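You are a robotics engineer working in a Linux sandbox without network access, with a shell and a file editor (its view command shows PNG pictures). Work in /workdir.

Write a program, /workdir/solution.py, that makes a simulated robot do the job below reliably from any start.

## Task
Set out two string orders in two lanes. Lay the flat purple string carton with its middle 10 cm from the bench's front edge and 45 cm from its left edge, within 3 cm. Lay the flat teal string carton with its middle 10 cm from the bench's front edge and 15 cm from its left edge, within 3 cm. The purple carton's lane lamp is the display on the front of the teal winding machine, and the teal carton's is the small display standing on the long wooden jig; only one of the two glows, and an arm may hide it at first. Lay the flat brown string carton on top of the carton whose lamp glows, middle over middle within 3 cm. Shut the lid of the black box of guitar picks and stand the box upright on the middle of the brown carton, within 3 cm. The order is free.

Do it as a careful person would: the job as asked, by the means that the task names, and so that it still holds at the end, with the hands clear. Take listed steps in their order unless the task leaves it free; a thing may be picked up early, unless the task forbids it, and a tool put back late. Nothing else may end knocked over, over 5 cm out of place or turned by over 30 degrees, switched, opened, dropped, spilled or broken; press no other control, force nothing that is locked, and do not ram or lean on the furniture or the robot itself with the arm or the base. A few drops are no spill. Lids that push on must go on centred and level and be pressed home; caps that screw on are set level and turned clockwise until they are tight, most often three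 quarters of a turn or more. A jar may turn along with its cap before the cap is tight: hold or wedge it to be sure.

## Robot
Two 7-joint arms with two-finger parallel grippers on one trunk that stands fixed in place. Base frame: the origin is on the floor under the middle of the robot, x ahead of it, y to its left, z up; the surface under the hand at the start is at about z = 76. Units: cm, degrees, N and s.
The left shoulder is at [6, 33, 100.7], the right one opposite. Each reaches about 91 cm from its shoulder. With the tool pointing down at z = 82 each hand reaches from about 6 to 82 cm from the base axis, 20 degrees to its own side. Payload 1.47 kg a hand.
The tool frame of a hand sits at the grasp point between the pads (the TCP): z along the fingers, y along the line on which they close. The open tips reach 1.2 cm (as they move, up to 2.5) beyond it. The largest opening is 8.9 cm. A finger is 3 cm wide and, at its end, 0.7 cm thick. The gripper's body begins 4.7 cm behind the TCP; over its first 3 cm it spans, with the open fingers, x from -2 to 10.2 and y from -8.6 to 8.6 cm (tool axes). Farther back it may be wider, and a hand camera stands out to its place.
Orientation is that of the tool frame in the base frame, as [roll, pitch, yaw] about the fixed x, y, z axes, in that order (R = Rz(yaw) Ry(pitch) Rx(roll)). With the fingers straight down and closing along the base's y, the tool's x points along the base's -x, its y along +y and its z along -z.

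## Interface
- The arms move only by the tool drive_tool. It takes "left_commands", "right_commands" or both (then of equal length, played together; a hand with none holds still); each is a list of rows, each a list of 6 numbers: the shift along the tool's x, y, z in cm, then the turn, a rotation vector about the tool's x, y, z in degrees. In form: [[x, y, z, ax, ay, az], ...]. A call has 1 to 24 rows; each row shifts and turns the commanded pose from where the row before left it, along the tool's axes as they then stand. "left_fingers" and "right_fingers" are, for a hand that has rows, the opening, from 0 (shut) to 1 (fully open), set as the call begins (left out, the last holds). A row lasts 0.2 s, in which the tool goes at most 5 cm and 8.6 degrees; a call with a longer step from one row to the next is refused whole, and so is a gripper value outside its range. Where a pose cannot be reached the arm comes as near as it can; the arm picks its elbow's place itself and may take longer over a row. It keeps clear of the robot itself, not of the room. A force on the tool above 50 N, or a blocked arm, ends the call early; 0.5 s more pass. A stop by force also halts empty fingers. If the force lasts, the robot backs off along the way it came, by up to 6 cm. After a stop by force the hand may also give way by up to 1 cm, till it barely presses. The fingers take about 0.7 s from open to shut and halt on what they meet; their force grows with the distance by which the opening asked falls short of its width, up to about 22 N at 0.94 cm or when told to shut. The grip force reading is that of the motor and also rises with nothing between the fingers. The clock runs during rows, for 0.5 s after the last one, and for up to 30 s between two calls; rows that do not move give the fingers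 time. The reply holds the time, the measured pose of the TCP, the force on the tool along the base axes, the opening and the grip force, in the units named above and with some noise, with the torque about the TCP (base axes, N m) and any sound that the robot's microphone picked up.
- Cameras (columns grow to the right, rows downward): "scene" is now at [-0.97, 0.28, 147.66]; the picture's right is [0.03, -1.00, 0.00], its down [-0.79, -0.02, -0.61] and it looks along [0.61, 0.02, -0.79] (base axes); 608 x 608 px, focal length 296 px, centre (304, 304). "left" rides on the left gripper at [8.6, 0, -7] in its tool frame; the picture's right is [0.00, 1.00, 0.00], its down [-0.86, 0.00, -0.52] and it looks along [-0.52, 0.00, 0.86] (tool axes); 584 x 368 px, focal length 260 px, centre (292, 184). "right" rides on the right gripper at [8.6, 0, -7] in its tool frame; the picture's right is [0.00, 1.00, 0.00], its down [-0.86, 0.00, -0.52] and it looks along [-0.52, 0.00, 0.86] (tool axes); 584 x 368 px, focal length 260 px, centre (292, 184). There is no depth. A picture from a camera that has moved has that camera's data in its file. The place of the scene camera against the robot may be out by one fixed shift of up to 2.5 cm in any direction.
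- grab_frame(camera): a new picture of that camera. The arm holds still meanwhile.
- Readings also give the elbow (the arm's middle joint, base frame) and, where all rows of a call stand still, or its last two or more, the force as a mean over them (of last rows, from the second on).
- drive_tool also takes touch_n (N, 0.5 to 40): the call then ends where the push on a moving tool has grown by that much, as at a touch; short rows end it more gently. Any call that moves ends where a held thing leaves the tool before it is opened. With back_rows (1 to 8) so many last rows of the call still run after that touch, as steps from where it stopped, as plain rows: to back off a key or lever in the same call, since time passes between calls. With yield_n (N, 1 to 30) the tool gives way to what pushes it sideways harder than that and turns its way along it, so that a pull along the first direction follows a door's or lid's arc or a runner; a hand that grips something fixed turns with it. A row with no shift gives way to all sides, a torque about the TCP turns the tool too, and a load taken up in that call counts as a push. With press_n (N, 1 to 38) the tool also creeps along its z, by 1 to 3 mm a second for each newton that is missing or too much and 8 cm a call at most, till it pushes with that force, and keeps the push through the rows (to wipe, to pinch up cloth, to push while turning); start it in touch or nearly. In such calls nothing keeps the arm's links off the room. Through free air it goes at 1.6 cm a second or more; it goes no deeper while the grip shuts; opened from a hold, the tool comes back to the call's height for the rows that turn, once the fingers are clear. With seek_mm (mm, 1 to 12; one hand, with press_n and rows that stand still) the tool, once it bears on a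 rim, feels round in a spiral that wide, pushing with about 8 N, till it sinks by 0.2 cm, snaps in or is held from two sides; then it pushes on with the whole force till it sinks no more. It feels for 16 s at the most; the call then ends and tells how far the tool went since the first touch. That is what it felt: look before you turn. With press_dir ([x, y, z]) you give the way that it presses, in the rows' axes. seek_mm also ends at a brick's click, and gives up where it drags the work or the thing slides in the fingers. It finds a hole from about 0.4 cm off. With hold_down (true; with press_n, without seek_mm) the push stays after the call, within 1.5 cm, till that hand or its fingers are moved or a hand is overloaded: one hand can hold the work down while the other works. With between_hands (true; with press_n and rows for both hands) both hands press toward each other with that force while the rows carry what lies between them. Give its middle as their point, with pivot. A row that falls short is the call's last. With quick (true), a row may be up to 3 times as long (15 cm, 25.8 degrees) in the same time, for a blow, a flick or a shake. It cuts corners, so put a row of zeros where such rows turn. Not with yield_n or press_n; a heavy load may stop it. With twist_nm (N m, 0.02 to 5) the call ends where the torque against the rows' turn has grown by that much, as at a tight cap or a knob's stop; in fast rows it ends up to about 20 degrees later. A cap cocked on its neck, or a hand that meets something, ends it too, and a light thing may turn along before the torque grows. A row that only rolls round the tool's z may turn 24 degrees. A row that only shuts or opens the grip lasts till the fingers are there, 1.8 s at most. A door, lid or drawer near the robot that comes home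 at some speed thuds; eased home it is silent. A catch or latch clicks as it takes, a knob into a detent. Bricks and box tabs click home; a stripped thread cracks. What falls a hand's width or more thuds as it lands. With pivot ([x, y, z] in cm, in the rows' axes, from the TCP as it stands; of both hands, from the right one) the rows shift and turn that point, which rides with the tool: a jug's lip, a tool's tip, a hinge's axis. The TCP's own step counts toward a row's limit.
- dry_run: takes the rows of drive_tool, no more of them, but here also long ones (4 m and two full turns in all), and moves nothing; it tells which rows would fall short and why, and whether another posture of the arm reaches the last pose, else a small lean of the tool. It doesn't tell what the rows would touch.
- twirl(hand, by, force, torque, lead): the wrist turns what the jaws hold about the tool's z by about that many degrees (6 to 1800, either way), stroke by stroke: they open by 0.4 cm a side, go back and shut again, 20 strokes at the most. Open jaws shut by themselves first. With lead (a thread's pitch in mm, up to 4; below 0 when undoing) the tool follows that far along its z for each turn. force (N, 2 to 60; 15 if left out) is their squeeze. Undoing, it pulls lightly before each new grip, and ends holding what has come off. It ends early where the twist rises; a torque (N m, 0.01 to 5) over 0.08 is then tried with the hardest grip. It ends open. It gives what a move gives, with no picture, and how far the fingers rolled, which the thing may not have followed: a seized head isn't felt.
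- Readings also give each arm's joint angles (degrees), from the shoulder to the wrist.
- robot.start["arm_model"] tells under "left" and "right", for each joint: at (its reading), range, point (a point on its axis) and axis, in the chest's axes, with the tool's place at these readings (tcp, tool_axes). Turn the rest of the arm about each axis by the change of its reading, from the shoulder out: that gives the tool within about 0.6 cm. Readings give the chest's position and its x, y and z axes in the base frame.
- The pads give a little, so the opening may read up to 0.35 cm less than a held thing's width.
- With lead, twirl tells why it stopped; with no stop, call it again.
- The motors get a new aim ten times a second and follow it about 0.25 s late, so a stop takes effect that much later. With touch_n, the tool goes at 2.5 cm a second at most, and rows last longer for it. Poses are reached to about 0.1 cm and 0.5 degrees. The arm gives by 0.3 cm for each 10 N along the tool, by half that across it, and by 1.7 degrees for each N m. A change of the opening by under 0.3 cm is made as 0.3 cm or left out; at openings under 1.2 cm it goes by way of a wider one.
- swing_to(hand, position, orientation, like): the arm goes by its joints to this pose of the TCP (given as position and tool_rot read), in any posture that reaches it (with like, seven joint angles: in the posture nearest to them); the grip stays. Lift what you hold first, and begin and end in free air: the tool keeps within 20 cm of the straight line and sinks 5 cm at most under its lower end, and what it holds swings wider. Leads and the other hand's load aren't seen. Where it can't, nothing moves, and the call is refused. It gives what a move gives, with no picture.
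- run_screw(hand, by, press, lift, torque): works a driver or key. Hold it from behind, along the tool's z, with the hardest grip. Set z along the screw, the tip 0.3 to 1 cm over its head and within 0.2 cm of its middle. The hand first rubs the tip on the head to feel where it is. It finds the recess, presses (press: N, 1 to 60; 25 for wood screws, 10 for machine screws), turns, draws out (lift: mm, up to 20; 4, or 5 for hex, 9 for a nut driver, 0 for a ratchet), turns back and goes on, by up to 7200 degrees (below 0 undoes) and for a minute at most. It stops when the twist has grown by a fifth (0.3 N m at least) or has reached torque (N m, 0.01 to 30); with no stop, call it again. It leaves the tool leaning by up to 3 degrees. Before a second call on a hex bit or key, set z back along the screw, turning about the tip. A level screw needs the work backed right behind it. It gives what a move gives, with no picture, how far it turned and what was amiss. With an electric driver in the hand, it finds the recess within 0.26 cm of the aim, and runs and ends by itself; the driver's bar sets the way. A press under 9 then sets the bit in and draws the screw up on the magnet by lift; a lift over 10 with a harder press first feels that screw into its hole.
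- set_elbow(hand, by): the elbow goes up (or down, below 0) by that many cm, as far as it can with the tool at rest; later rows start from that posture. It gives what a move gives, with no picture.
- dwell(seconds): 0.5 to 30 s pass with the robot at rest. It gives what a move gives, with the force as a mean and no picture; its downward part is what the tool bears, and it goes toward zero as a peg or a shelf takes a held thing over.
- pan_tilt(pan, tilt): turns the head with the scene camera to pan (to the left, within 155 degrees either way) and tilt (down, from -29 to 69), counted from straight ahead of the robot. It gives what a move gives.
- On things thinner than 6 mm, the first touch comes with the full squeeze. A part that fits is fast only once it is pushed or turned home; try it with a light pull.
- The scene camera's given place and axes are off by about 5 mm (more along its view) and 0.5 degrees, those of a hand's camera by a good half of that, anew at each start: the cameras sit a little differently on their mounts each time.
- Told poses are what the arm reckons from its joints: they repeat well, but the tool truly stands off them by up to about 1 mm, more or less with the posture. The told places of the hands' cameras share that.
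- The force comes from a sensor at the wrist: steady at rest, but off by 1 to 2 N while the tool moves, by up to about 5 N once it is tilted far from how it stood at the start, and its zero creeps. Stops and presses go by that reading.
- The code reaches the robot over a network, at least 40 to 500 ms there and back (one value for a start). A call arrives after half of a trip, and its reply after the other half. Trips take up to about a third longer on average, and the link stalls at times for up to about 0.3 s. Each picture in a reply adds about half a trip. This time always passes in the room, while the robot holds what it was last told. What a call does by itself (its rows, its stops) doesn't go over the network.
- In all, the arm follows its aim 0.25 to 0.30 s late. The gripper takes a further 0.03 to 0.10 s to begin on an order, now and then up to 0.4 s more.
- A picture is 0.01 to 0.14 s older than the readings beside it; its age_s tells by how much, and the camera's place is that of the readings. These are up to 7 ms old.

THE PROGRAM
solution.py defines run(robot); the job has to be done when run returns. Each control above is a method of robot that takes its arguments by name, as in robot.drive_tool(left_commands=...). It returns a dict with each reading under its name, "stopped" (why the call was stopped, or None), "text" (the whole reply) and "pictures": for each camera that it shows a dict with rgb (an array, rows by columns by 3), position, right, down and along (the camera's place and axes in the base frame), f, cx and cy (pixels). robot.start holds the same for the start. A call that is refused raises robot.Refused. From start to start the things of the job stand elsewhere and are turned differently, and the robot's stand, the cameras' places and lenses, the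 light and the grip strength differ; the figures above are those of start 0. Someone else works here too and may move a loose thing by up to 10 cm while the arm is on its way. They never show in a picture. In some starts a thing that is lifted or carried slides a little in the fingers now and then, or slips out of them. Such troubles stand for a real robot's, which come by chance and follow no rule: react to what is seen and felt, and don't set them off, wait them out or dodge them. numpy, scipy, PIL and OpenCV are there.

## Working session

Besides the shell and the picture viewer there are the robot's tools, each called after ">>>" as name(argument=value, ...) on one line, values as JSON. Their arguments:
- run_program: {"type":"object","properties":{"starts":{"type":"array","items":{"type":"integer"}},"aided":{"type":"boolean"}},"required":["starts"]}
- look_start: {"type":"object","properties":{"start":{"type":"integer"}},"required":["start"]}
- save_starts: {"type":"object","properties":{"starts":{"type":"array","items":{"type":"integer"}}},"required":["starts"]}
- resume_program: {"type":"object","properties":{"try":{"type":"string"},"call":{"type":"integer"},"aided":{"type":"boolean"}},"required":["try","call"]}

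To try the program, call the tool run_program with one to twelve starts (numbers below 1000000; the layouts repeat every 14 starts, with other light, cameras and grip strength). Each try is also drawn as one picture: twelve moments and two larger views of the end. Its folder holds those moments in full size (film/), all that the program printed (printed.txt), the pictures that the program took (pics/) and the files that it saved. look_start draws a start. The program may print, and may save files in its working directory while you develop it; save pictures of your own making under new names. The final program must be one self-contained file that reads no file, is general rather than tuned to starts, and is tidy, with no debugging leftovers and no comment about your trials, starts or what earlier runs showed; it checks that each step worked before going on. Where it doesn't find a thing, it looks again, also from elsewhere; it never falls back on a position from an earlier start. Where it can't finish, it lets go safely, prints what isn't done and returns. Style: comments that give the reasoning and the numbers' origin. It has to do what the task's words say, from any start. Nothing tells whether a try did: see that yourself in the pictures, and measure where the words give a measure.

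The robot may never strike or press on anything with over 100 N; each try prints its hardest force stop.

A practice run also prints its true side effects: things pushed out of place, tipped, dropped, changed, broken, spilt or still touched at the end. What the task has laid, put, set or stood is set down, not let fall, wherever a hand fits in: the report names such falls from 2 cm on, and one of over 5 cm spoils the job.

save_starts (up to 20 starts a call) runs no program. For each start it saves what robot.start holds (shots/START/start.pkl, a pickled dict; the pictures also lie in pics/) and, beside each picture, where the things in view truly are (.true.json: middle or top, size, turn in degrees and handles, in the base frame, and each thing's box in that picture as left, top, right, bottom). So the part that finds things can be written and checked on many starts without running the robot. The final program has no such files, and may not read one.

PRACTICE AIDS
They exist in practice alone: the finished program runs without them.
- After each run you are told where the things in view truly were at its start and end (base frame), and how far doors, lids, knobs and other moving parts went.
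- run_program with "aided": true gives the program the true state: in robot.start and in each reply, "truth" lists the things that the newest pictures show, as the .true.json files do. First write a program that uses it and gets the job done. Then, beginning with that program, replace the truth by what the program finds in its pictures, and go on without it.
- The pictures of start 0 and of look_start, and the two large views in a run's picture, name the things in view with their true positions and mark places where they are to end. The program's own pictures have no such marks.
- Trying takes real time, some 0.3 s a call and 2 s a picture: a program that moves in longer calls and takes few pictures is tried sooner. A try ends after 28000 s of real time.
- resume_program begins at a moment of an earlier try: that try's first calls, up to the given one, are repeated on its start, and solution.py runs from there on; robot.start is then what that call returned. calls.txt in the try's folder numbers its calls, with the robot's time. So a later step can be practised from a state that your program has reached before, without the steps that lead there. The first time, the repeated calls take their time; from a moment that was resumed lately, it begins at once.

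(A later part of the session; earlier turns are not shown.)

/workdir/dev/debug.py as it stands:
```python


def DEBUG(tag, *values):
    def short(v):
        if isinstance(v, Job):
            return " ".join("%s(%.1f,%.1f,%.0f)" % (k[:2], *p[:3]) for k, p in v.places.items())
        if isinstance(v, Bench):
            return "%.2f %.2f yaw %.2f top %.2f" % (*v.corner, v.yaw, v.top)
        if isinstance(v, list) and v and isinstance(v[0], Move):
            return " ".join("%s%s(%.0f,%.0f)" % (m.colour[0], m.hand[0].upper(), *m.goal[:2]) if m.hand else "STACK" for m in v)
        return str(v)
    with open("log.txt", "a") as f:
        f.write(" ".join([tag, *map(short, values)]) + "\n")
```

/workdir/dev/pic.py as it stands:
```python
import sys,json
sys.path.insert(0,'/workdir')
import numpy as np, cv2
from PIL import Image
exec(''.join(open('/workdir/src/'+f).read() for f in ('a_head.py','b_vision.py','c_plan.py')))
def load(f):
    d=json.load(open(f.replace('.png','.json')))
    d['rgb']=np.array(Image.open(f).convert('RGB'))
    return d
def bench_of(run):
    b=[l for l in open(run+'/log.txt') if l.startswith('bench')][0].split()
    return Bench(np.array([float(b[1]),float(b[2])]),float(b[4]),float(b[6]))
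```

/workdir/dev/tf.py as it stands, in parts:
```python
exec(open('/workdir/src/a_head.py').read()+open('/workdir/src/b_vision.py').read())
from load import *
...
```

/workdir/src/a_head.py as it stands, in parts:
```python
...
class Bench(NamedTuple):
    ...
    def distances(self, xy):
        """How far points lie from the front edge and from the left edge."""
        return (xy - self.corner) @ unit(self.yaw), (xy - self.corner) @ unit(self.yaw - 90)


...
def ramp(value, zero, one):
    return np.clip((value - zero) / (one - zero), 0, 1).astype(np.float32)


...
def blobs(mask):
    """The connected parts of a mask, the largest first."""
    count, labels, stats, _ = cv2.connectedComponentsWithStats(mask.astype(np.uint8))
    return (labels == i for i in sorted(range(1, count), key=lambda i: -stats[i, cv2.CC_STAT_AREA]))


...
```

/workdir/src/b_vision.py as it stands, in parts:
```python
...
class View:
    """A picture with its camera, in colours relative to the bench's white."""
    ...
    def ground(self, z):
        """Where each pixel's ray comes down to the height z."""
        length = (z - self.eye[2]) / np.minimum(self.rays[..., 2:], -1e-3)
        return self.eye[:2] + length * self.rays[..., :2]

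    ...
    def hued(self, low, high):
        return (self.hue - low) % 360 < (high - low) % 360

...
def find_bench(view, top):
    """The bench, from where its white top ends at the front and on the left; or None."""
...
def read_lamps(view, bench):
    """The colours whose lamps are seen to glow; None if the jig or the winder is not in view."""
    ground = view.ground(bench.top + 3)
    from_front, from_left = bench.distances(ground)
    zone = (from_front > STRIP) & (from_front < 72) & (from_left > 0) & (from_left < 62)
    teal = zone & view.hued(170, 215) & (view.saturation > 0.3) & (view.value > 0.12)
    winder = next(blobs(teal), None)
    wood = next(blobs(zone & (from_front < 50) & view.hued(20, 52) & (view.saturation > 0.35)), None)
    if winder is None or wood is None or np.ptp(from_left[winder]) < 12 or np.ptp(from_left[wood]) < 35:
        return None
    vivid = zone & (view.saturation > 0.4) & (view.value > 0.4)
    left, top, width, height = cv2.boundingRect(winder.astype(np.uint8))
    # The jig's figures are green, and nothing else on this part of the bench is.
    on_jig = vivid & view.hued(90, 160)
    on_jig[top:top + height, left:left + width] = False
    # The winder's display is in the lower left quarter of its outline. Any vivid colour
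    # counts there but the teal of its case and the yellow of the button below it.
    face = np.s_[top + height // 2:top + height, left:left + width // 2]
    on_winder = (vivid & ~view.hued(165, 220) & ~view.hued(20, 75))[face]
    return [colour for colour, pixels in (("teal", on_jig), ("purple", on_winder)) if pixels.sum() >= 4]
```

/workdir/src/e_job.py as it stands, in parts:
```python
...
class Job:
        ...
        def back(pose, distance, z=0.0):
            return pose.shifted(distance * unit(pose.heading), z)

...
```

View /workdir/tmp/lamps.png

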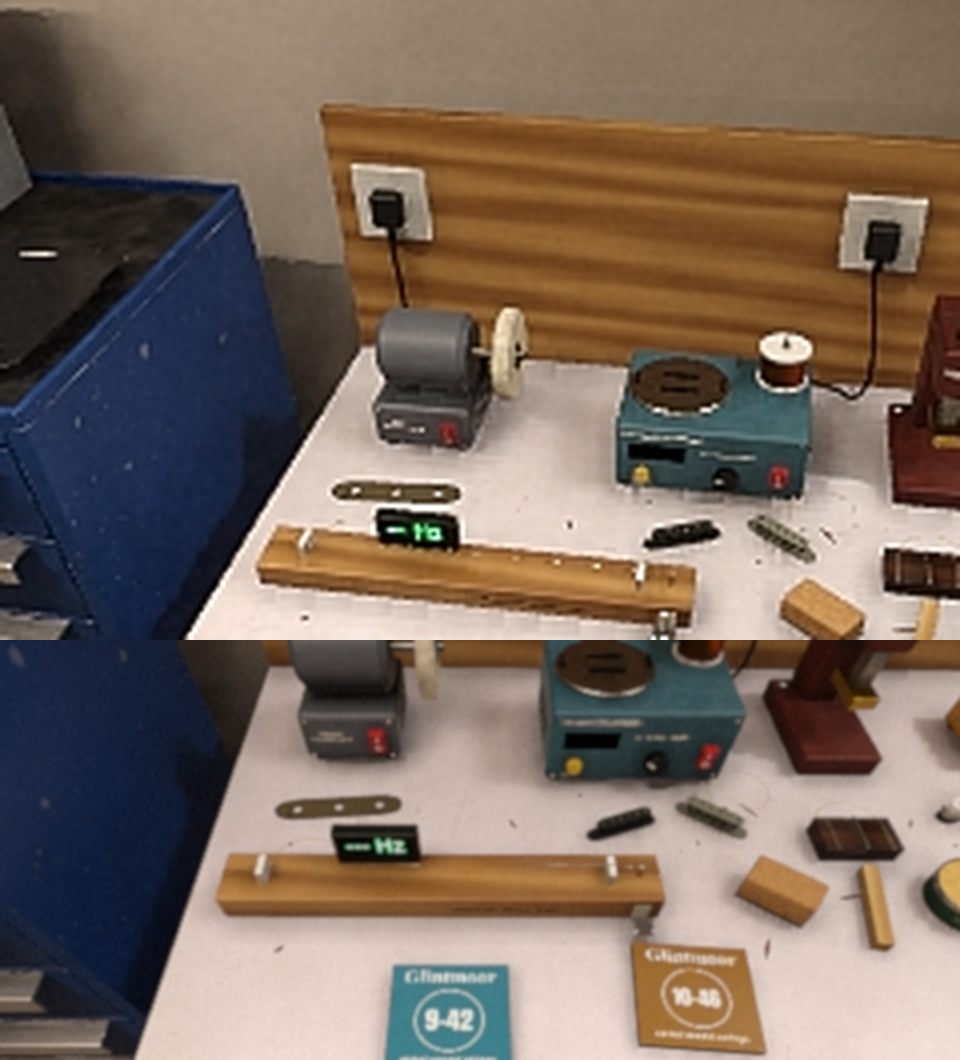

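```bash
cd /workdir; python3 - <<'EOF' 2>&1 | cut -c1-150
import glob
exec(open('/workdir/dev/pic.py').read())
tiles=[];R=[]
for run in sorted(glob.glob('runs/02[12]_start*'))+sorted(glob.glob('runs/017_start2[25]')):
    for f in sorted(glob.glob(run+'/pics/*_scene.png'))[1:]+([run+'/pics/013_left.png'] if '017' in run else []):
        d=load(f); sc='scene' in f
        v=View(d,76,not sc)
        b=find_bench(View(load(run+'/pics/005_scene.png'),76,False),76)
        ff,fl=b.distances(v.ground(79))
        zone=(ff>30)&(ff<72)&(fl>0)&(fl<62)
        winder=next(blobs(zone&v.hued(170,215)&(v.saturation>.3)&(v.value>.12)))
        wood=next(blobs(zone&(ff<50)&v.hued(20,52)&(v.saturation>.35)))
        g=zone&(v.saturation>.4)&(v.value>.4)&v.hued(90,160)
        R.append((g.sum(),ff[g].min()-ff[wood].max(),ff[g].max()-ff[wood].max(),ff[winder].min()-ff[wood].max(),ff[wood].max()))
        if f.endswith('005_scene.png') and '017' not in run:
            l,t,w,h=cv2.boundingRect((winder|wood).astype(np.uint8))
            tiles.append(cv2.resize(d['rgb'][t:t+h,l:l+w],(240,125)))
R=np.array(R); print(len(R)); print(R.min(0).round(1)); print(R.max(0).round(1))
Image.fromarray(np.vstack([np.hstack(tiles[i:i+4]) for i in range(0,24,4)])).save('tmp/lamps.png')
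EOF
```

```text
Traceback (most recent call last):
  File "<stdin>", line 14, in <module>
ValueError: zero-size array to reduction operation minimum which has no identity
```

View /workdir/tmp/lamps.png

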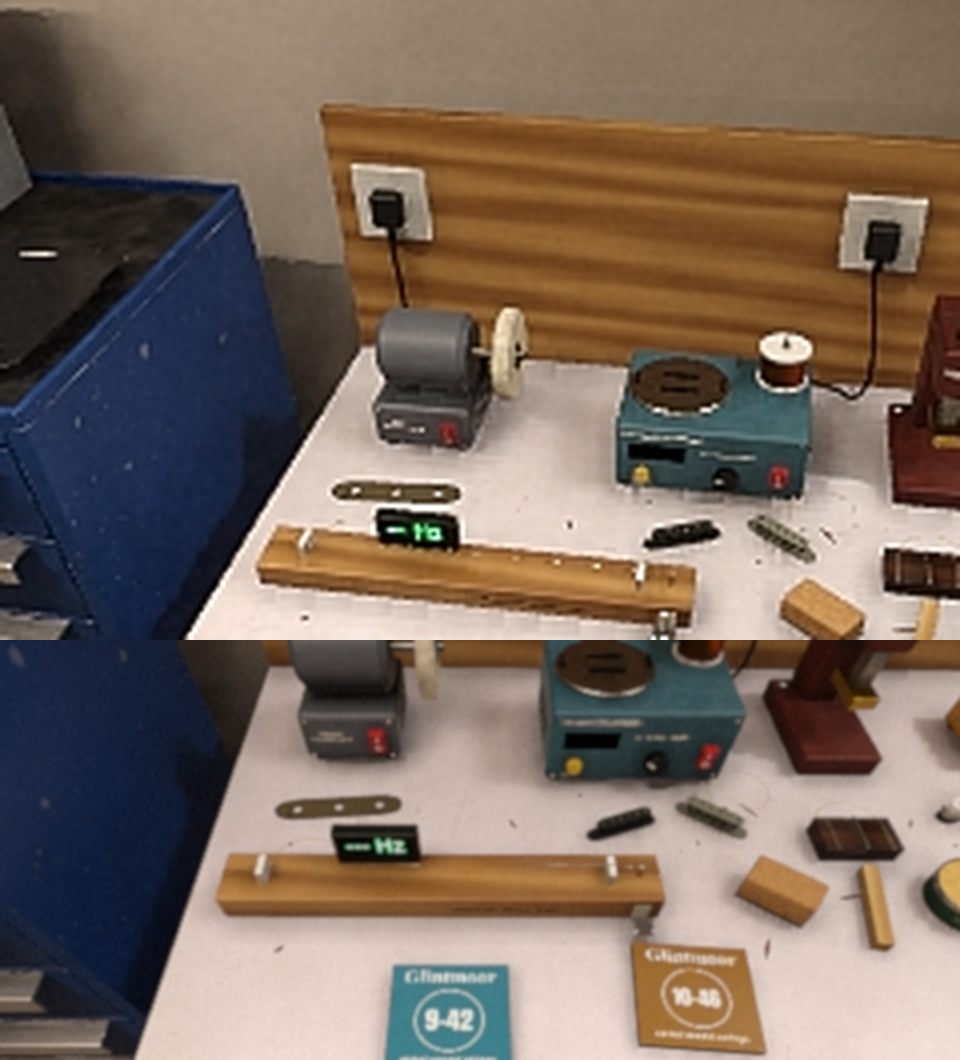

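```bash
cd /workdir; cat > dev/tlamp.py <<'EOF'
import glob
exec(open('/workdir/dev/pic.py').read())
tiles=[];R=[]
for run in sorted(glob.glob('runs/02[12]_start*'))+sorted(glob.glob('runs/017_start2[25]')):
    for f in sorted(glob.glob(run+'/pics/*_scene.png'))[1:]+([run+'/pics/013_left.png'] if '017' in run else []):
        d=load(f); sc='scene' in f
        v=View(d,76,not sc)
        b=find_bench(View(load(run+'/pics/005_scene.png'),76,False),76)
        ff,fl=b.distances(v.ground(79))
        zone=(ff>30)&(ff<72)&(fl>0)&(fl<62)
        winder=next(blobs(zone&v.hued(170,215)&(v.saturation>.3)&(v.value>.12)))
        wood=next(blobs(zone&(ff<50)&v.hued(20,52)&(v.saturation>.35)))
        g=zone&(v.saturation>.4)&(v.value>.4)&v.hued(90,160)
        if g.sum()<15: print(f,g.sum(),read_lamps(v,b))
        if g.any(): R.append((g.sum(),ff[g].min()-ff[wood].max(),ff[g].max()-ff[wood].max(),ff[winder].min()-ff[wood].max(),ff[wood].max()))
        if f.endswith('005_scene.png') and '017' not in run:
            l,t,w,h=cv2.boundingRect((winder|wood).astype(np.uint8))
            tiles.append(cv2.resize(d['rgb'][t:t+h,l:l+w],(240,125)))
R=np.array(R); print(len(R)); print(R.min(0).round(1)); print(R.max(0).round(1))
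Image.fromarray(np.vstack([np.hstack(tiles[i:i+4]) for i in range(0,24,4)])).save('tmp/lamps.png')
EOF
python3 dev/tlamp.py 2>&1 | cut -c1-150; grep -h ^bench runs/02[12]_*/log.txt | awk '{print $NF}' | sort | uniq -c
```

```text
runs/021_start28/pics/005_scene.png 5 ['teal']
runs/021_start28/pics/007_scene.png 6 ['teal']
runs/021_start33/pics/005_scene.png 13 ['teal']
runs/021_start33/pics/007_scene.png 14 ['teal']
runs/021_start34/pics/005_scene.png 7 ['teal']
runs/021_start34/pics/007_scene.png 7 ['teal']
runs/021_start36/pics/005_scene.png 12 ['teal']
runs/021_start36/pics/007_scene.png 12 ['teal']
runs/021_start38/pics/005_scene.png 13 ['teal']
runs/021_start38/pics/007_scene.png 12 ['teal']
runs/022_start41/pics/005_scene.png 7 ['teal']
runs/022_start41/pics/007_scene.png 8 ['teal']
runs/022_start42/pics/005_scene.png 10 ['teal']
runs/022_start42/pics/007_scene.png 10 ['teal']
runs/022_start47/pics/007_scene.png 14 ['teal']
runs/022_start48/pics/005_scene.png 0 []
runs/022_start48/pics/007_scene.png 1 []
runs/022_start48/pics/009_scene.png 14 ['teal']
runs/022_start49/pics/005_scene.png 8 ['teal']
runs/022_start49/pics/007_scene.png 8 ['teal']
runs/022_start50/pics/005_scene.png 0 []
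runs/022_start50/pics/007_scene.png 0 []
runs/017_start22/pics/007_scene.png 13 ['teal']
runs/017_start25/pics/013_left.png 11 ['teal']
57
[ 1.  -2.2 -0.9  9.6 37.3]
[42.   1.   3.5 20.1 40.7]
     24 teal
```

View /workdir/tmp/lamps.png

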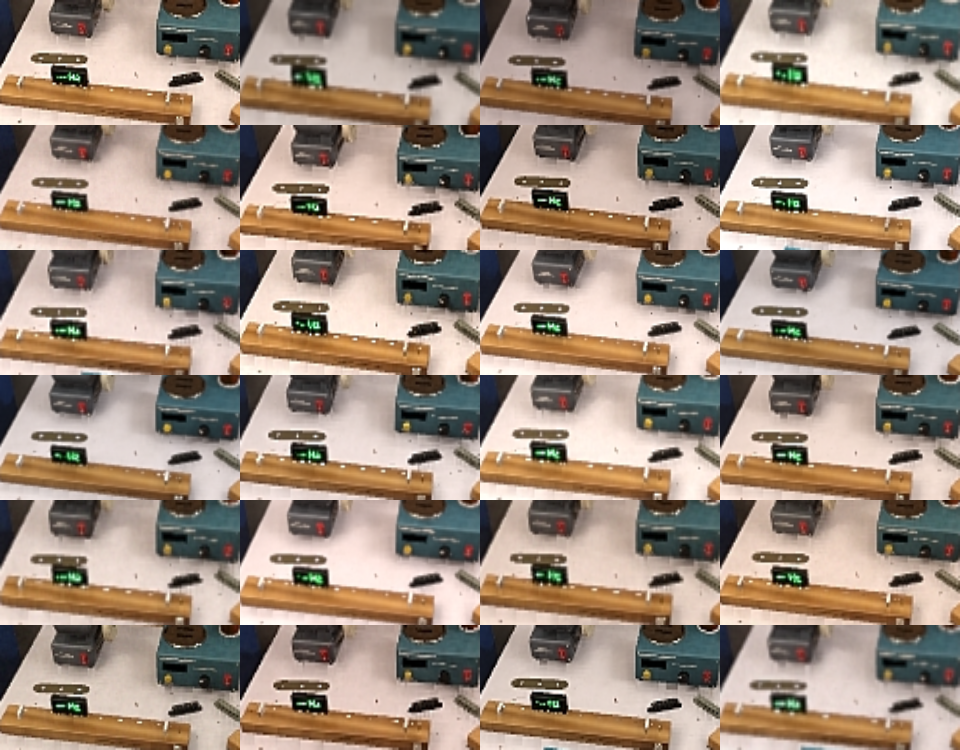

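```bash
cd /workdir; cat > dev/tlamp2.py <<'EOF'
import glob
exec(open('/workdir/dev/pic.py').read())
R=[]
runs={r.split('start')[1]:r for r in sorted(glob.glob('runs/01[257]_start*')+glob.glob('runs/02[12]_start*'))}
for run in runs.values():
    b=find_bench(View(load(run+'/pics/005_scene.png'),76,False),76)
    for f in sorted(glob.glob(run+'/pics/*_scene.png'))[1:]+(sorted(glob.glob(run+'/pics/*_left.png'))[1:3] if '017' in run else []):
        d=load(f); sc='scene' in f
        v=View(d,76,not sc)
        ff,fl=b.distances(v.ground(79))
        zone=(ff>30)&(ff<72)&(fl>0)&(fl<62)
        winder=next(blobs(zone&v.hued(170,215)&(v.saturation>.3)&(v.value>.12)))
        wood=next(blobs(zone&(ff<50)&v.hued(20,52)&(v.saturation>.35)))
        chroma=v.value*v.saturation
        green=chroma*np.clip(1-np.abs(v.hue-120)/60,0,1)
        near=zone&(ff<ff[wood].max()+6)
        disp=near&(fl>10)&(fl<26)&(ff>ff[wood].max()-4)
        l,t,w,h=cv2.boundingRect(winder.astype(np.uint8))
        face=np.s_[t+h//2:t+h,l:l+w//2]
        other=(chroma*~v.hued(165,220)*~v.hued(20,75)*zone)[face]
        k=lambda a:np.sort(a.ravel())[-4]
        R.append((k(green[disp]),k(green[near&~disp]),k(other),np.ptp(fl[winder]),np.ptp(fl[wood])))
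        if R[-1][0]<0.13: print(f,np.round(R[-1],3))
R=np.array(R); print(len(R)); print(np.percentile(R,[0,5,50,95,100],axis=0).round(3))
EOF
python3 dev/tlamp2.py 2>&1 | cut -c1-150
```

```text
runs/022_start48/pics/005_scene.png [1.1200e-01 2.0000e-03 1.4000e-02 2.0395e+01 4.2043e+01]
runs/022_start48/pics/007_scene.png [1.1000e-01 2.0000e-03 0.0000e+00 2.0392e+01 4.2036e+01]
98
[[1.1000e-01 0.0000e+00 0.0000e+00 1.3118e+01 4.0818e+01]
 [1.6600e-01 0.0000e+00 0.0000e+00 1.4882e+01 4.1086e+01]
 [2.3800e-01 3.0000e-03 5.8000e-02 2.0392e+01 4.1971e+01]
 [3.1300e-01 2.7000e-02 7.2000e-02 2.3479e+01 4.2847e+01]
 [3.3300e-01 4.1000e-02 8.0000e-02 2.3911e+01 4.3438e+01]]
```

```bash
cd /workdir/dev; python3 - <<'EOF'
s=open('/workdir/src/b_vision.py').read()
a=s.index('    vivid = zone & (view.saturation > 0.4)'); b=s.index('    return [colour for colour, pixels in')
e=s.index('\n',b)
s=s[:a]+'''    chroma = view.value * view.saturation * zone
    # The jig's figures are green: green exceeds red and blue by over 0.1 there, even where
    # they are blurred, and by 0.04 at most elsewhere. The winder stands 10 cm farther back.
    green = chroma * ramp(np.abs(view.hue - 120), 60, 0)
    on_jig = (green > 0.07) & (from_front < from_front[wood].max() + 6)
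    # The winder's display is in the lower left quarter of its outline, which reads under 0.08
    # when dark. Any colour counts but the teal of the case and the yellow of the button below.
    left, top, width, height = cv2.boundingRect(winder.astype(np.uint8))
    face = np.s_[top + height // 2:top + height, left:left + width // 2]
    on_winder = ((chroma > 0.13) & ~view.hued(165, 220) & ~view.hued(20, 75))[face]
'''+s[b:]
open('/workdir/src/b_vision.py','w').write(s)
EOF
cd ..; cat > dev/tlamp3.py <<'EOF'
import glob,collections
exec(open('/workdir/dev/pic.py').read())
C=collections.Counter()
runs={r.split('start')[1]:r for r in sorted(glob.glob('runs/01[257]_start*')+glob.glob('runs/02[12]_start*'))}
shown=[]
for run in runs.values():
    b=find_bench(View(load(run+'/pics/005_scene.png'),76,False),76)
    for f in sorted(glob.glob(run+'/pics/*_scene.png'))[1:]+(sorted(glob.glob(run+'/pics/*_left.png'))[1:3] if '017' in run else []):
        d=load(f); sc='scene' in f
        v=View(d,76,not sc)
        C['real',str(read_lamps(v,b))]+=1
        ff,fl=b.distances(v.ground(79))
        zone=(ff>30)&(ff<72)&(fl>0)&(fl<62)
        winder=next(blobs(zone&v.hued(170,215)&(v.saturation>.3)&(v.value>.12)))
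        green=v.value*v.saturation*np.clip(1-np.abs(v.hue-120)/60,0,1)*zone*(ff<46)*(fl>8)*(fl<28)
        l,t,w,h=cv2.boundingRect((green>0.05).astype(np.uint8))
        patch=d['rgb'][t:t+h,l:l+w].copy()
        L,T,W,H=cv2.boundingRect(winder.astype(np.uint8))
        dark=cv2.blur(v.value,(7,3)); m=np.ones_like(dark)*9; m[T+H//2:T+H-2,L+2:L+W//3+2]=0
        cy,cx=np.unravel_index((dark+m).argmin(),dark.shape)
        for name,mix in dict(none=None,green=(0,1,2),red=(1,0,2),amber='a',blue=(0,2,1)).items():
            rgb=d['rgb'].copy(); rgb[t-1:t+h+1,l-1:l+w+1]=12
            if mix:
                p=cv2.resize(patch,(max(W//4,4),max(H//8,3)),interpolation=cv2.INTER_AREA)
                p=p[...,list(mix)] if mix!='a' else np.dstack([p[...,1],p[...,1]*0.6,p[...,2]*0.5]).astype(np.uint8)
                y,x=cy-p.shape[0]//2,cx-p.shape[1]//2
                rgb[y:y+p.shape[0],x:x+p.shape[1]]=p
            C[name,str(read_lamps(View({**d,'rgb':rgb},76,not sc),b))]+=1
for k in sorted(C): print(k,C[k])
EOF
python3 dev/tlamp3.py 2>&1 | cut -c1-150
```

```text
('amber', "['purple']") 12
('amber', '[]') 86
('blue', "['purple']") 96
('blue', '[]') 2
('green', "['purple']") 98
('none', '[]') 98
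('real', "['teal']") 98
('red', "['purple']") 73
('red', '[]') 25
```

```bash
cd /workdir; cat build.sh; wc -l src/*; cat src/a_head.py src/b_vision.py
```

```text
#!/bin/bash
# build.sh [final | extra files]
cd /workdir
if [ "$1" = final ]; then cat src/[a-e]_*.py | grep -v '^ *DEBUG(' > solution.py; else cat src/[a-e]_*.py dev/debug.py "$@" > solution.py; fi
python3 -c "import ast;ast.parse(open('solution.py').read())" && wc -l solution.py
  151 src/a_head.py
  262 src/b_vision.py
  143 src/c_plan.py
  125 src/d_motion.py
  368 src/e_job.py
 1049 total
"""Set out two string orders in their lanes, with the pick box on the lit one.

The cartons are wider than the jaws open, so they are slid over the bench under
two fingertips; only the brown one is lifted, between both hands. The program
goes round one loop: look at the bench, do the next thing that is missing, look
again. So a thing that was moved or has slipped is dealt with like any other.

Lengths are in cm, angles in degrees, forces in N, all in the base frame.
"""
import collections
import functools
import heapq
import itertools
from typing import NamedTuple

import cv2
import numpy as np
from scipy.optimize import minimize
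from scipy.spatial import cKDTree
from scipy.spatial.transform import Rotation

# The job: each lane's distance from the bench's front edge and from its left edge.
LANES = {"purple": (10.0, 45.0), "teal": (10.0, 15.0)}
CARTONS = ("teal", "brown", "purple")
# Of the 3 cm allowed, 1 cm is kept for errors in seeing. A thing is put right when it is
# farther off than TOLERANCE but passes in the end up to ACCEPTED, so noise undoes no work.
TOLERANCE, ACCEPTED = 1.5, 2.0

# The things, as measured. The lid is hinged on the upper rim of a short side.
CARTON, CARTON_HEIGHT = 10.5, 0.8
BOX_WIDTH, BOX_LENGTH, BOX_WALL, BOX_HEIGHT = 7.0, 8.5, 2.7, 3.4
LID_OPEN, LID_UNKNOWN, LID_SHUT = (90, 115), (0, 115), (0, 0)   # ranges of the lid's angle
BENCH_TRIM = 0.3        # wooden rim round the bench's white top
BENCH_LENGTH = 124.0    # white part of the top, from the left edge to the green mat
STRIP = 30.0            # depth of the clear strip in front of the tools

# The robot, from its description.
HANDS = ("left", "right")
SIDE = {"left": 1.0, "right": -1.0}
SHOULDER = {"left": np.array([6.0, 33.0]), "right": np.array([6.0, -33.0])}
NOMINAL_TOP = 76.0      # the bench's height until it has been felt
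CAMERA_AT = np.array([8.6, 0.0, -7.0])
FINGER_WIDTH = 3.0
FINGER_ROW = 207        # the fingers never reach above this row of a hand's picture

# Level distance from the shoulder at which a hand can work on the bench. The arm model
# gives 72 with the fingers upright and 78 with them leaning outward by LEAN.
UPRIGHT_REACH, LEANING_REACH, LEAN = 68.0, 74.0, 15.0


class Place(NamedTuple):
    """A thing's middle, its turn about the vertical, and how far its lid is open."""
    x: float
    y: float
    yaw: float = 0.0
    lid: float = 0.0

    @property
    def xy(self):
        return np.array([self.x, self.y])

    def covers(self, xy, margin):
        """Whether points lie within a margin of a carton at this place."""
        return np.abs(turned(xy - self.xy, -self.yaw)).max(axis=-1) < CARTON / 2 + margin


class Bench(NamedTuple):
    """The front left corner of the bench's top, and the direction from front to back."""
    corner: np.ndarray
    yaw: float
    top: float

    def point(self, distances):
        """The points at given distances from the front edge and from the left edge."""
        return self.corner + turned(np.multiply(distances, (1, -1)), self.yaw)

    def distances(self, xy):
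        """How far points lie from the front edge and from the left edge."""
        return (xy - self.corner) @ unit(self.yaw), (xy - self.corner) @ unit(self.yaw - 90)


class Mishap(Exception):
    """A step did not go as expected; the bench has to be looked at anew."""


class CannotFinish(Exception):
    """The job has to be left, for the reason given."""


def unit(angle):
    return np.array([np.cos(np.radians(angle)), np.sin(np.radians(angle))])


def bearing(vector):
    return np.degrees(np.arctan2(vector[1], vector[0]))


def wrap(angle, period):
    """The angle nearest to zero that is the same up to whole periods."""
    return (angle + period / 2) % period - period / 2


def turned(xy, angle):
    c, s = unit(angle)
    return np.asarray(xy) @ np.array([[c, s], [-s, c]])


def at_height(xy, z):
    xy = np.asarray(xy, float)
    return np.concatenate([xy, np.full(xy.shape[:-1] + (1,), z)], axis=-1)


def apart(a, b):
    """The level distance between two places or points."""
    return np.hypot(a[0] - b[0], a[1] - b[1])


def ramp(value, zero, one):
    return np.clip((value - zero) / (one - zero), 0, 1).astype(np.float32)


def grid(x_range, y_range, cell):
    xs, ys = np.arange(*x_range, cell), np.arange(*y_range, cell)
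    return np.stack(np.meshgrid(xs, ys, indexing="ij"), axis=-1)


def blobs(mask):
    """The connected parts of a mask, the largest first."""
    count, labels, stats, _ = cv2.connectedComponentsWithStats(mask.astype(np.uint8))
    return (labels == i for i in sorted(range(1, count), key=lambda i: -stats[i, cv2.CC_STAT_AREA]))


def despeckled(mask, size):
    """A mask without its parts that are narrower than size."""
    return cv2.morphologyEx(mask.astype(np.uint8), cv2.MORPH_OPEN, np.ones((size, size))) > 0


def climb(score, start, steps):
    """The best values near start, and their score; steps are the first moves tried."""
    steps = np.array(steps, float)
    simplex = np.vstack([np.zeros(len(steps)), np.eye(len(steps))])
    best = minimize(lambda move: -score(start + move * steps), simplex[0], method="Nelder-Mead",
                    options={"initial_simplex": simplex, "xatol": 0.03, "fatol": 1e-3})
    return start + best.x * steps, -best.fun


def best_fit(fits):
    """Of pairs of a place and its score, the one with the highest score."""
    return max(fits, key=lambda fit: fit[1], default=(None, 0.0))


# ---------------------------------------------------------------- seeing

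# Hue range, and the saturations between which a colour comes to count in full. With the
# bench taken as white the cartons read 190, 35 and 272 degrees at a saturation of 0.4 to
# 0.6. Glare on their gloss pales them and turns the purple bluish, hence the low limits.
TINTS = {"teal": (170, 212, 0.12, 0.26), "brown": (20, 52, 0.16, 0.32), "purple": (240, 305, 0.08, 0.20)}


class View:
    """A picture with its camera, in colours relative to the bench's white."""

    def __init__(self, picture, top, from_hand=True):
        self.eye = np.array(picture["position"], float)
        self.axes = np.array([picture[axis] for axis in ("right", "down", "along")], float)
        self.focal, self.centre = picture["f"], np.array([picture["cx"], picture["cy"]])
        rgb = cv2.GaussianBlur(picture["rgb"].astype(np.float32), (0, 0), 0.8)
        rgb = rgb[:FINGER_ROW] if from_hand else rgb
        pixels = grid((0, rgb.shape[0]), (0, rgb.shape[1]), 1)[..., ::-1]
        self.rays = at_height((pixels + 0.5 - self.centre) / self.focal, 1.0) @ self.axes
        # What lies within the arms' reach at the bench's height is mostly its white top.
        ground = self.ground(top)
        near = rgb[(np.abs(ground[..., 0] - 60) < 25) & (np.abs(ground[..., 1]) < 55)]
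        level = near.min(axis=1)
        low, high = np.percentile(level, [55, 85])
        white = np.median(near[(level >= low) & (level <= high)], axis=0)
        self.hue, self.saturation, self.value = cv2.split(cv2.cvtColor(rgb / white, cv2.COLOR_RGB2HSV))

    def ground(self, z):
        """Where each pixel's ray comes down to the height z."""
        length = (z - self.eye[2]) / np.minimum(self.rays[..., 2:], -1e-3)
        return self.eye[:2] + length * self.rays[..., :2]

    def pixels(self, points):
        local = (points - self.eye) @ self.axes.T
        return self.centre - 0.5 + self.focal * local[..., :2] / np.maximum(local[..., 2:], 1e-3)

    def sample(self, image, xy, z):
        """An image's values at a two-dimensional array of points at the height z; 0 outside it."""
        where = self.pixels(at_height(xy, z)).astype(np.float32)
        return cv2.remap(np.asarray(image, np.float32), where, None, cv2.INTER_LINEAR)

    def shows(self, xy, z):
        return self.sample(np.ones_like(self.value), xy, z) > 0.99

    def hued(self, low, high):
        return (self.hue - low) % 360 < (high - low) % 360

    def tint(self, colour):
        """How surely each pixel has a carton's colour."""
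        low, high, pale, full = TINTS[colour]
        tint = self.hued(low, high) * ramp(self.saturation, pale, full) * ramp(self.value, 0.27, 0.40)
        if colour == "brown":
            # The floor is brownish too, but darker than a pale carton and paler than a shaded one.
            tint *= np.maximum(ramp(self.value, 0.48, 0.56), ramp(self.saturation, 0.4, 0.5))
        return tint

    def white(self):
        return (self.value > 0.6) & (self.saturation < 0.2)

    def black(self):
        """How surely each pixel is black; shadows on the bench keep half of its brightness."""
        return ramp(self.value, 0.46, 0.30)

    def on_bench(self, bench):
        from_front, from_left = bench.distances(self.ground(bench.top))
        return ((from_front > 0.6) & (from_left > 0.6) & (from_left < BENCH_LENGTH)).astype(np.float32)


def find_bench(view, top):
    """The bench, from where its white top ends at the front and on the left; or None."""
    cell = 0.1
    points = grid((22, 85), (-25, 80), cell)
    seen = view.shows(points, top)
    sheet = next(blobs(despeckled(view.sample(view.white(), points, top) > 0.5, 15)), None)
    if sheet is None:
        return None
    # The first white point of each column is on the front edge, unless a thing lies there.
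    columns = np.flatnonzero(sheet.any(axis=0))
    rows = sheet[:, columns].argmax(axis=0)
    edge = points[rows, columns][seen[np.maximum(rows - 5, 0), columns] & (rows > 5)]
    if len(edge) < 30 / cell:
        return None
    lag = len(edge) // 3
    yaw = np.median(bearing((edge[lag:] - edge[:-lag]).T)) - 90
    front = np.median(edge @ unit(yaw))
    # The left edge is taken near the corner; farther back, bright drawer handles adjoin it.
    rows = np.flatnonzero(sheet.any(axis=1))
    columns = sheet.shape[1] - 1 - sheet[rows, ::-1].argmax(axis=1)
    edge = points[rows, columns][seen[rows, np.minimum(columns + 5, sheet.shape[1] - 1)]]
    edge = edge[np.abs(edge @ unit(yaw) - front - 10) < 8]
    if len(edge) < 8 / cell:
        return None
    left = np.median(edge @ unit(yaw + 90))
    return Bench((front - BENCH_TRIM) * unit(yaw) + (left + BENCH_TRIM) * unit(yaw + 90), yaw, top)


def square_templates(cell):
    """For turns in steps of 6 degrees: the mean over a carton less that over a rim round it."""
    offsets = grid((-36 * cell, 36.5 * cell), (-36 * cell, 36.5 * cell), cell)
    for yaw in range(-42, 48, 6):
        distance = np.abs(turned(offsets, -yaw)).max(axis=-1) - CARTON / 2
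        inside, rim = distance < 0, (distance > 0.3) & (distance < 1.8)
        yield yaw, (inside / inside.sum() - rim / rim.sum()).astype(np.float32)


def find_carton(view, bench, colour, z):
    """A carton with its top at the height z: its place, and the share of its outline that shows."""
    cell = 0.3
    on_bench = view.on_bench(bench)
    # The bench's wooden rim would pass for an edge of the brown carton.
    known = on_bench if colour == "brown" else np.ones_like(on_bench)
    tint = view.tint(colour) * known
    points = bench.corner + grid((-12, STRIP + 12), (-BENCH_LENGTH, 8), cell)
    # Closing by 1.5 cm fills in the white print.
    flat = cv2.morphologyEx(view.sample(tint, points, z), cv2.MORPH_CLOSE, np.ones((5, 5)))
    # What the black box covers speaks neither for nor against the carton.
    flat = np.maximum(flat, 0.5 * view.sample(view.black() * on_bench, points, z))
    from_front, from_left = bench.distances(points)
    allowed = (from_front > 0) & (from_front < STRIP) & (from_left > 0)
    best, rough = -1, None
    for yaw, template in square_templates(cell):
        match = cv2.filter2D(flat, -1, template, borderType=cv2.BORDER_CONSTANT) * allowed
        if match.max() > best:
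            best, rough = match.max(), np.array([*points.reshape(-1, 2)[match.argmax()], yaw])
    return fit_carton(view, tint, known, rough, z)


def fit_carton(view, tint, known, rough, z):
    """Draw a carton's outline onto the sharp edges of its colour, from up to 2.4 cm away."""
    def ring(distance):
        side = np.stack([np.full(20, CARTON / 2 + distance), np.linspace(-4.6, 4.6, 20)], axis=-1)
        return np.concatenate([turned(side, angle) for angle in (0, 90, 180, 270)])

    rings = np.array([ring(distance) for distance in (-0.5, -0.3, -0.1, 0.1, 0.3, 0.5, 0.9, 1.4, 1.9)])

    def across_edges(place):
        """The colour just inside the outline, just outside it, and farther out."""
        outline = place[:2] + turned(rings, place[2])
        inside, outside, beyond = np.split(view.sample(tint, outline, z), 3)
        seen = view.sample(known, outline[:6], z).min(axis=0)
        return inside * seen, outside * seen, beyond

    def sharpness(place):
        # The print has sharp edges too, but with more of the colour beyond them.
        inside, outside, beyond = across_edges(place)
        return np.mean(inside - outside - beyond)

    guesses = [rough + at_height(shift, 0) for shift in grid((-2.4, 2.5), (-2.4, 2.5), 0.6).reshape(-1, 2)]
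    guesses.sort(key=sharpness, reverse=True)
    place, _ = best_fit(climb(sharpness, guess, (0.4, 0.4, 3)) for guess in guesses[:3])
    inside, outside, _ = across_edges(place)
    return Place(*place[:2], wrap(place[2], 90)), np.mean(inside[:2].max(axis=0) - outside[-1] > 0.35)


def find_beneath(view, bench, colour, upper):
    """The place of a carton that another one covers, from how far it sticks out."""
    offsets = grid((-17, 17.1), (-17, 17.1), 0.2)
    points = upper.xy + turned(offsets, upper.yaw)
    tint = view.sample(view.tint(colour), points, bench.top + CARTON_HEIGHT) > 0.5
    # The picks are coloured too, but they never lie outside the upper carton's outline.
    visible = offsets[despeckled(tint, 3) & ~upper.covers(points, 0) & (bench.distances(points)[0] < STRIP)]
    high, low = visible.max(axis=0, initial=CARTON / 2), visible.min(axis=0, initial=-CARTON / 2)
    return Place(*(upper.xy + turned(high + low, upper.yaw)), upper.yaw)


def find_clutter(views, bench, cartons):
    """Points of the strip, but for the cartons, where no camera sees the bare white top."""
    points = bench.point(grid((1, STRIP + 3), (1, BENCH_LENGTH), 0.3))
    bare = [view.sample(view.white(), points, bench.top) > 0.5 for view in views]
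    taken = [place.covers(points, 1.2) for place in cartons]
    return points[despeckled(~np.any(bare + taken, axis=0), 2)]


def box_solids(place, foot):
    """Corner points of the box's body and of its lid; place.yaw points to the hinge."""
    radius = 1.2
    half = np.array([BOX_LENGTH, BOX_WIDTH]) / 2
    outline = np.array([np.sign(unit(quarter + 45)) * (half - radius) + radius * unit(quarter + angle)
                        for quarter in (0, 90, 180, 270) for angle in (0, 30, 60, 90)])
    body = np.vstack([at_height(outline, 0), at_height(outline, BOX_WALL)])
    lid = np.vstack([at_height(outline, BOX_WALL), at_height(outline, BOX_HEIGHT)])
    hinge = np.array([BOX_LENGTH / 2, BOX_WALL])
    lid[:, ::2] = hinge + turned(lid[:, ::2] - hinge, -place.lid)
    return [np.column_stack([place.xy + turned(solid[:, :2], place.yaw), foot + solid[:, 2]]) for solid in (body, lid)]


def find_box(view, bench, foot, lid_range):
    """The box standing at the height foot: its place and how well its silhouette fits (0 to 1)."""
    known = view.on_bench(bench)
    black = view.black() * known
    # Bridge the gap at the hinge, and fill in the coloured picks and the grey sheen on the lid.
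    solid = cv2.morphologyEx((black > 0.15).astype(np.uint8), cv2.MORPH_CLOSE, np.ones((7, 7)))
    cv2.drawContours(solid, cv2.findContours(solid, cv2.RETR_EXTERNAL, cv2.CHAIN_APPROX_SIMPLE)[0], -1, 1, -1)
    black = np.maximum(black, cv2.erode(solid, np.ones((5, 5))))
    ground = view.ground(foot + BOX_WALL)
    pixel_area = np.abs(np.linalg.det(np.stack(np.gradient(ground, axis=(0, 1)), axis=-1)))
    fits = []
    for blob in blobs(solid):
        if blob.sum() < 200:
            break
        middle = ground[blob].mean(axis=0)
        if pixel_area[blob].sum() > 0.7 * BOX_WIDTH * BOX_LENGTH and bench.distances(middle)[0] < STRIP:
            near = cv2.dilate(blob.astype(np.uint8), np.ones((7, 7)))
            fits.append(fit_box(view, black * near, known, middle, foot, lid_range))
    return best_fit(fits)


def fit_box(view, black, known, middle, foot, lid_range):
    """Match the box's silhouette to the black pixels round middle, by overlap over union."""
    left, top, width, height = cv2.boundingRect((black > 0).astype(np.uint8))
    left, top = max(left - 25, 0), max(top - 25, 0)
    window = np.s_[top:top + height + 50, left:left + width + 50]
    # Three times the resolution makes the score smooth enough to climb.
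    black, known = (cv2.resize(image[window].astype(np.float32), None, fx=3, fy=3) for image in (black, known))

    def overlap(values):
        place = Place(*values[:3], np.clip(values[3], *lid_range))
        drawn = np.zeros(black.shape, np.uint8)
        for solid in box_solids(place, foot):
            corners = (view.pixels(solid) - (left, top)) * 3 + 1
            cv2.fillConvexPoly(drawn, cv2.convexHull(np.round(corners * 16).astype(np.int32)), 1, shift=4)
        both = black[drawn > 0].sum()
        return both / (known[drawn > 0].sum() + black.sum() - both)

    guesses = []
    for angle in np.unique(np.clip((0, 60, 100), *lid_range)):
        for yaw in range(0, 360, 15):
            # Shift the guess so that the silhouette, not the body, is centred on the blob.
            points = np.vstack(box_solids(Place(*middle, yaw, angle), foot))
            spread = (view.eye[2] - foot - BOX_WALL) / (view.eye[2] - points[:, 2:])
            seen_at = (view.eye[:2] + (points[:, :2] - view.eye[:2]) * spread).mean(axis=0)
            guesses.append(np.array([*(2 * middle - seen_at), yaw, angle]))
    guesses.sort(key=overlap, reverse=True)
    values, score = best_fit(climb(overlap, guess, (0.6, 0.6, 6, 8)) for guess in guesses[:5])
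    return Place(*values[:3], np.clip(values[3], *lid_range)), score


def read_lamps(view, bench):
    """The colours whose lamps are seen to glow; None if the jig or the winder is not in view."""
    ground = view.ground(bench.top + 3)
    from_front, from_left = bench.distances(ground)
    zone = (from_front > STRIP) & (from_front < 72) & (from_left > 0) & (from_left < 62)
    teal = zone & view.hued(170, 215) & (view.saturation > 0.3) & (view.value > 0.12)
    winder = next(blobs(teal), None)
    wood = next(blobs(zone & (from_front < 50) & view.hued(20, 52) & (view.saturation > 0.35)), None)
    if winder is None or wood is None or np.ptp(from_left[winder]) < 12 or np.ptp(from_left[wood]) < 35:
        return None
    chroma = view.value * view.saturation * zone
    # The jig's figures are green: green exceeds red and blue by over 0.1 there, even where
    # they are blurred, and by 0.04 at most elsewhere. The winder stands 10 cm farther back.
    green = chroma * ramp(np.abs(view.hue - 120), 60, 0)
    on_jig = (green > 0.07) & (from_front < from_front[wood].max() + 6)
    # The winder's display is in the lower left quarter of its outline, which reads under 0.08
    # when dark. Any colour counts but the teal of the case and the yellow of the button below.
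    left, top, width, height = cv2.boundingRect(winder.astype(np.uint8))
    face = np.s_[top + height // 2:top + height, left:left + width // 2]
    on_winder = ((chroma > 0.13) & ~view.hued(165, 220) & ~view.hued(20, 75))[face]
    return [colour for colour, pixels in (("teal", on_jig), ("purple", on_winder)) if pixels.sum() >= 4]
```

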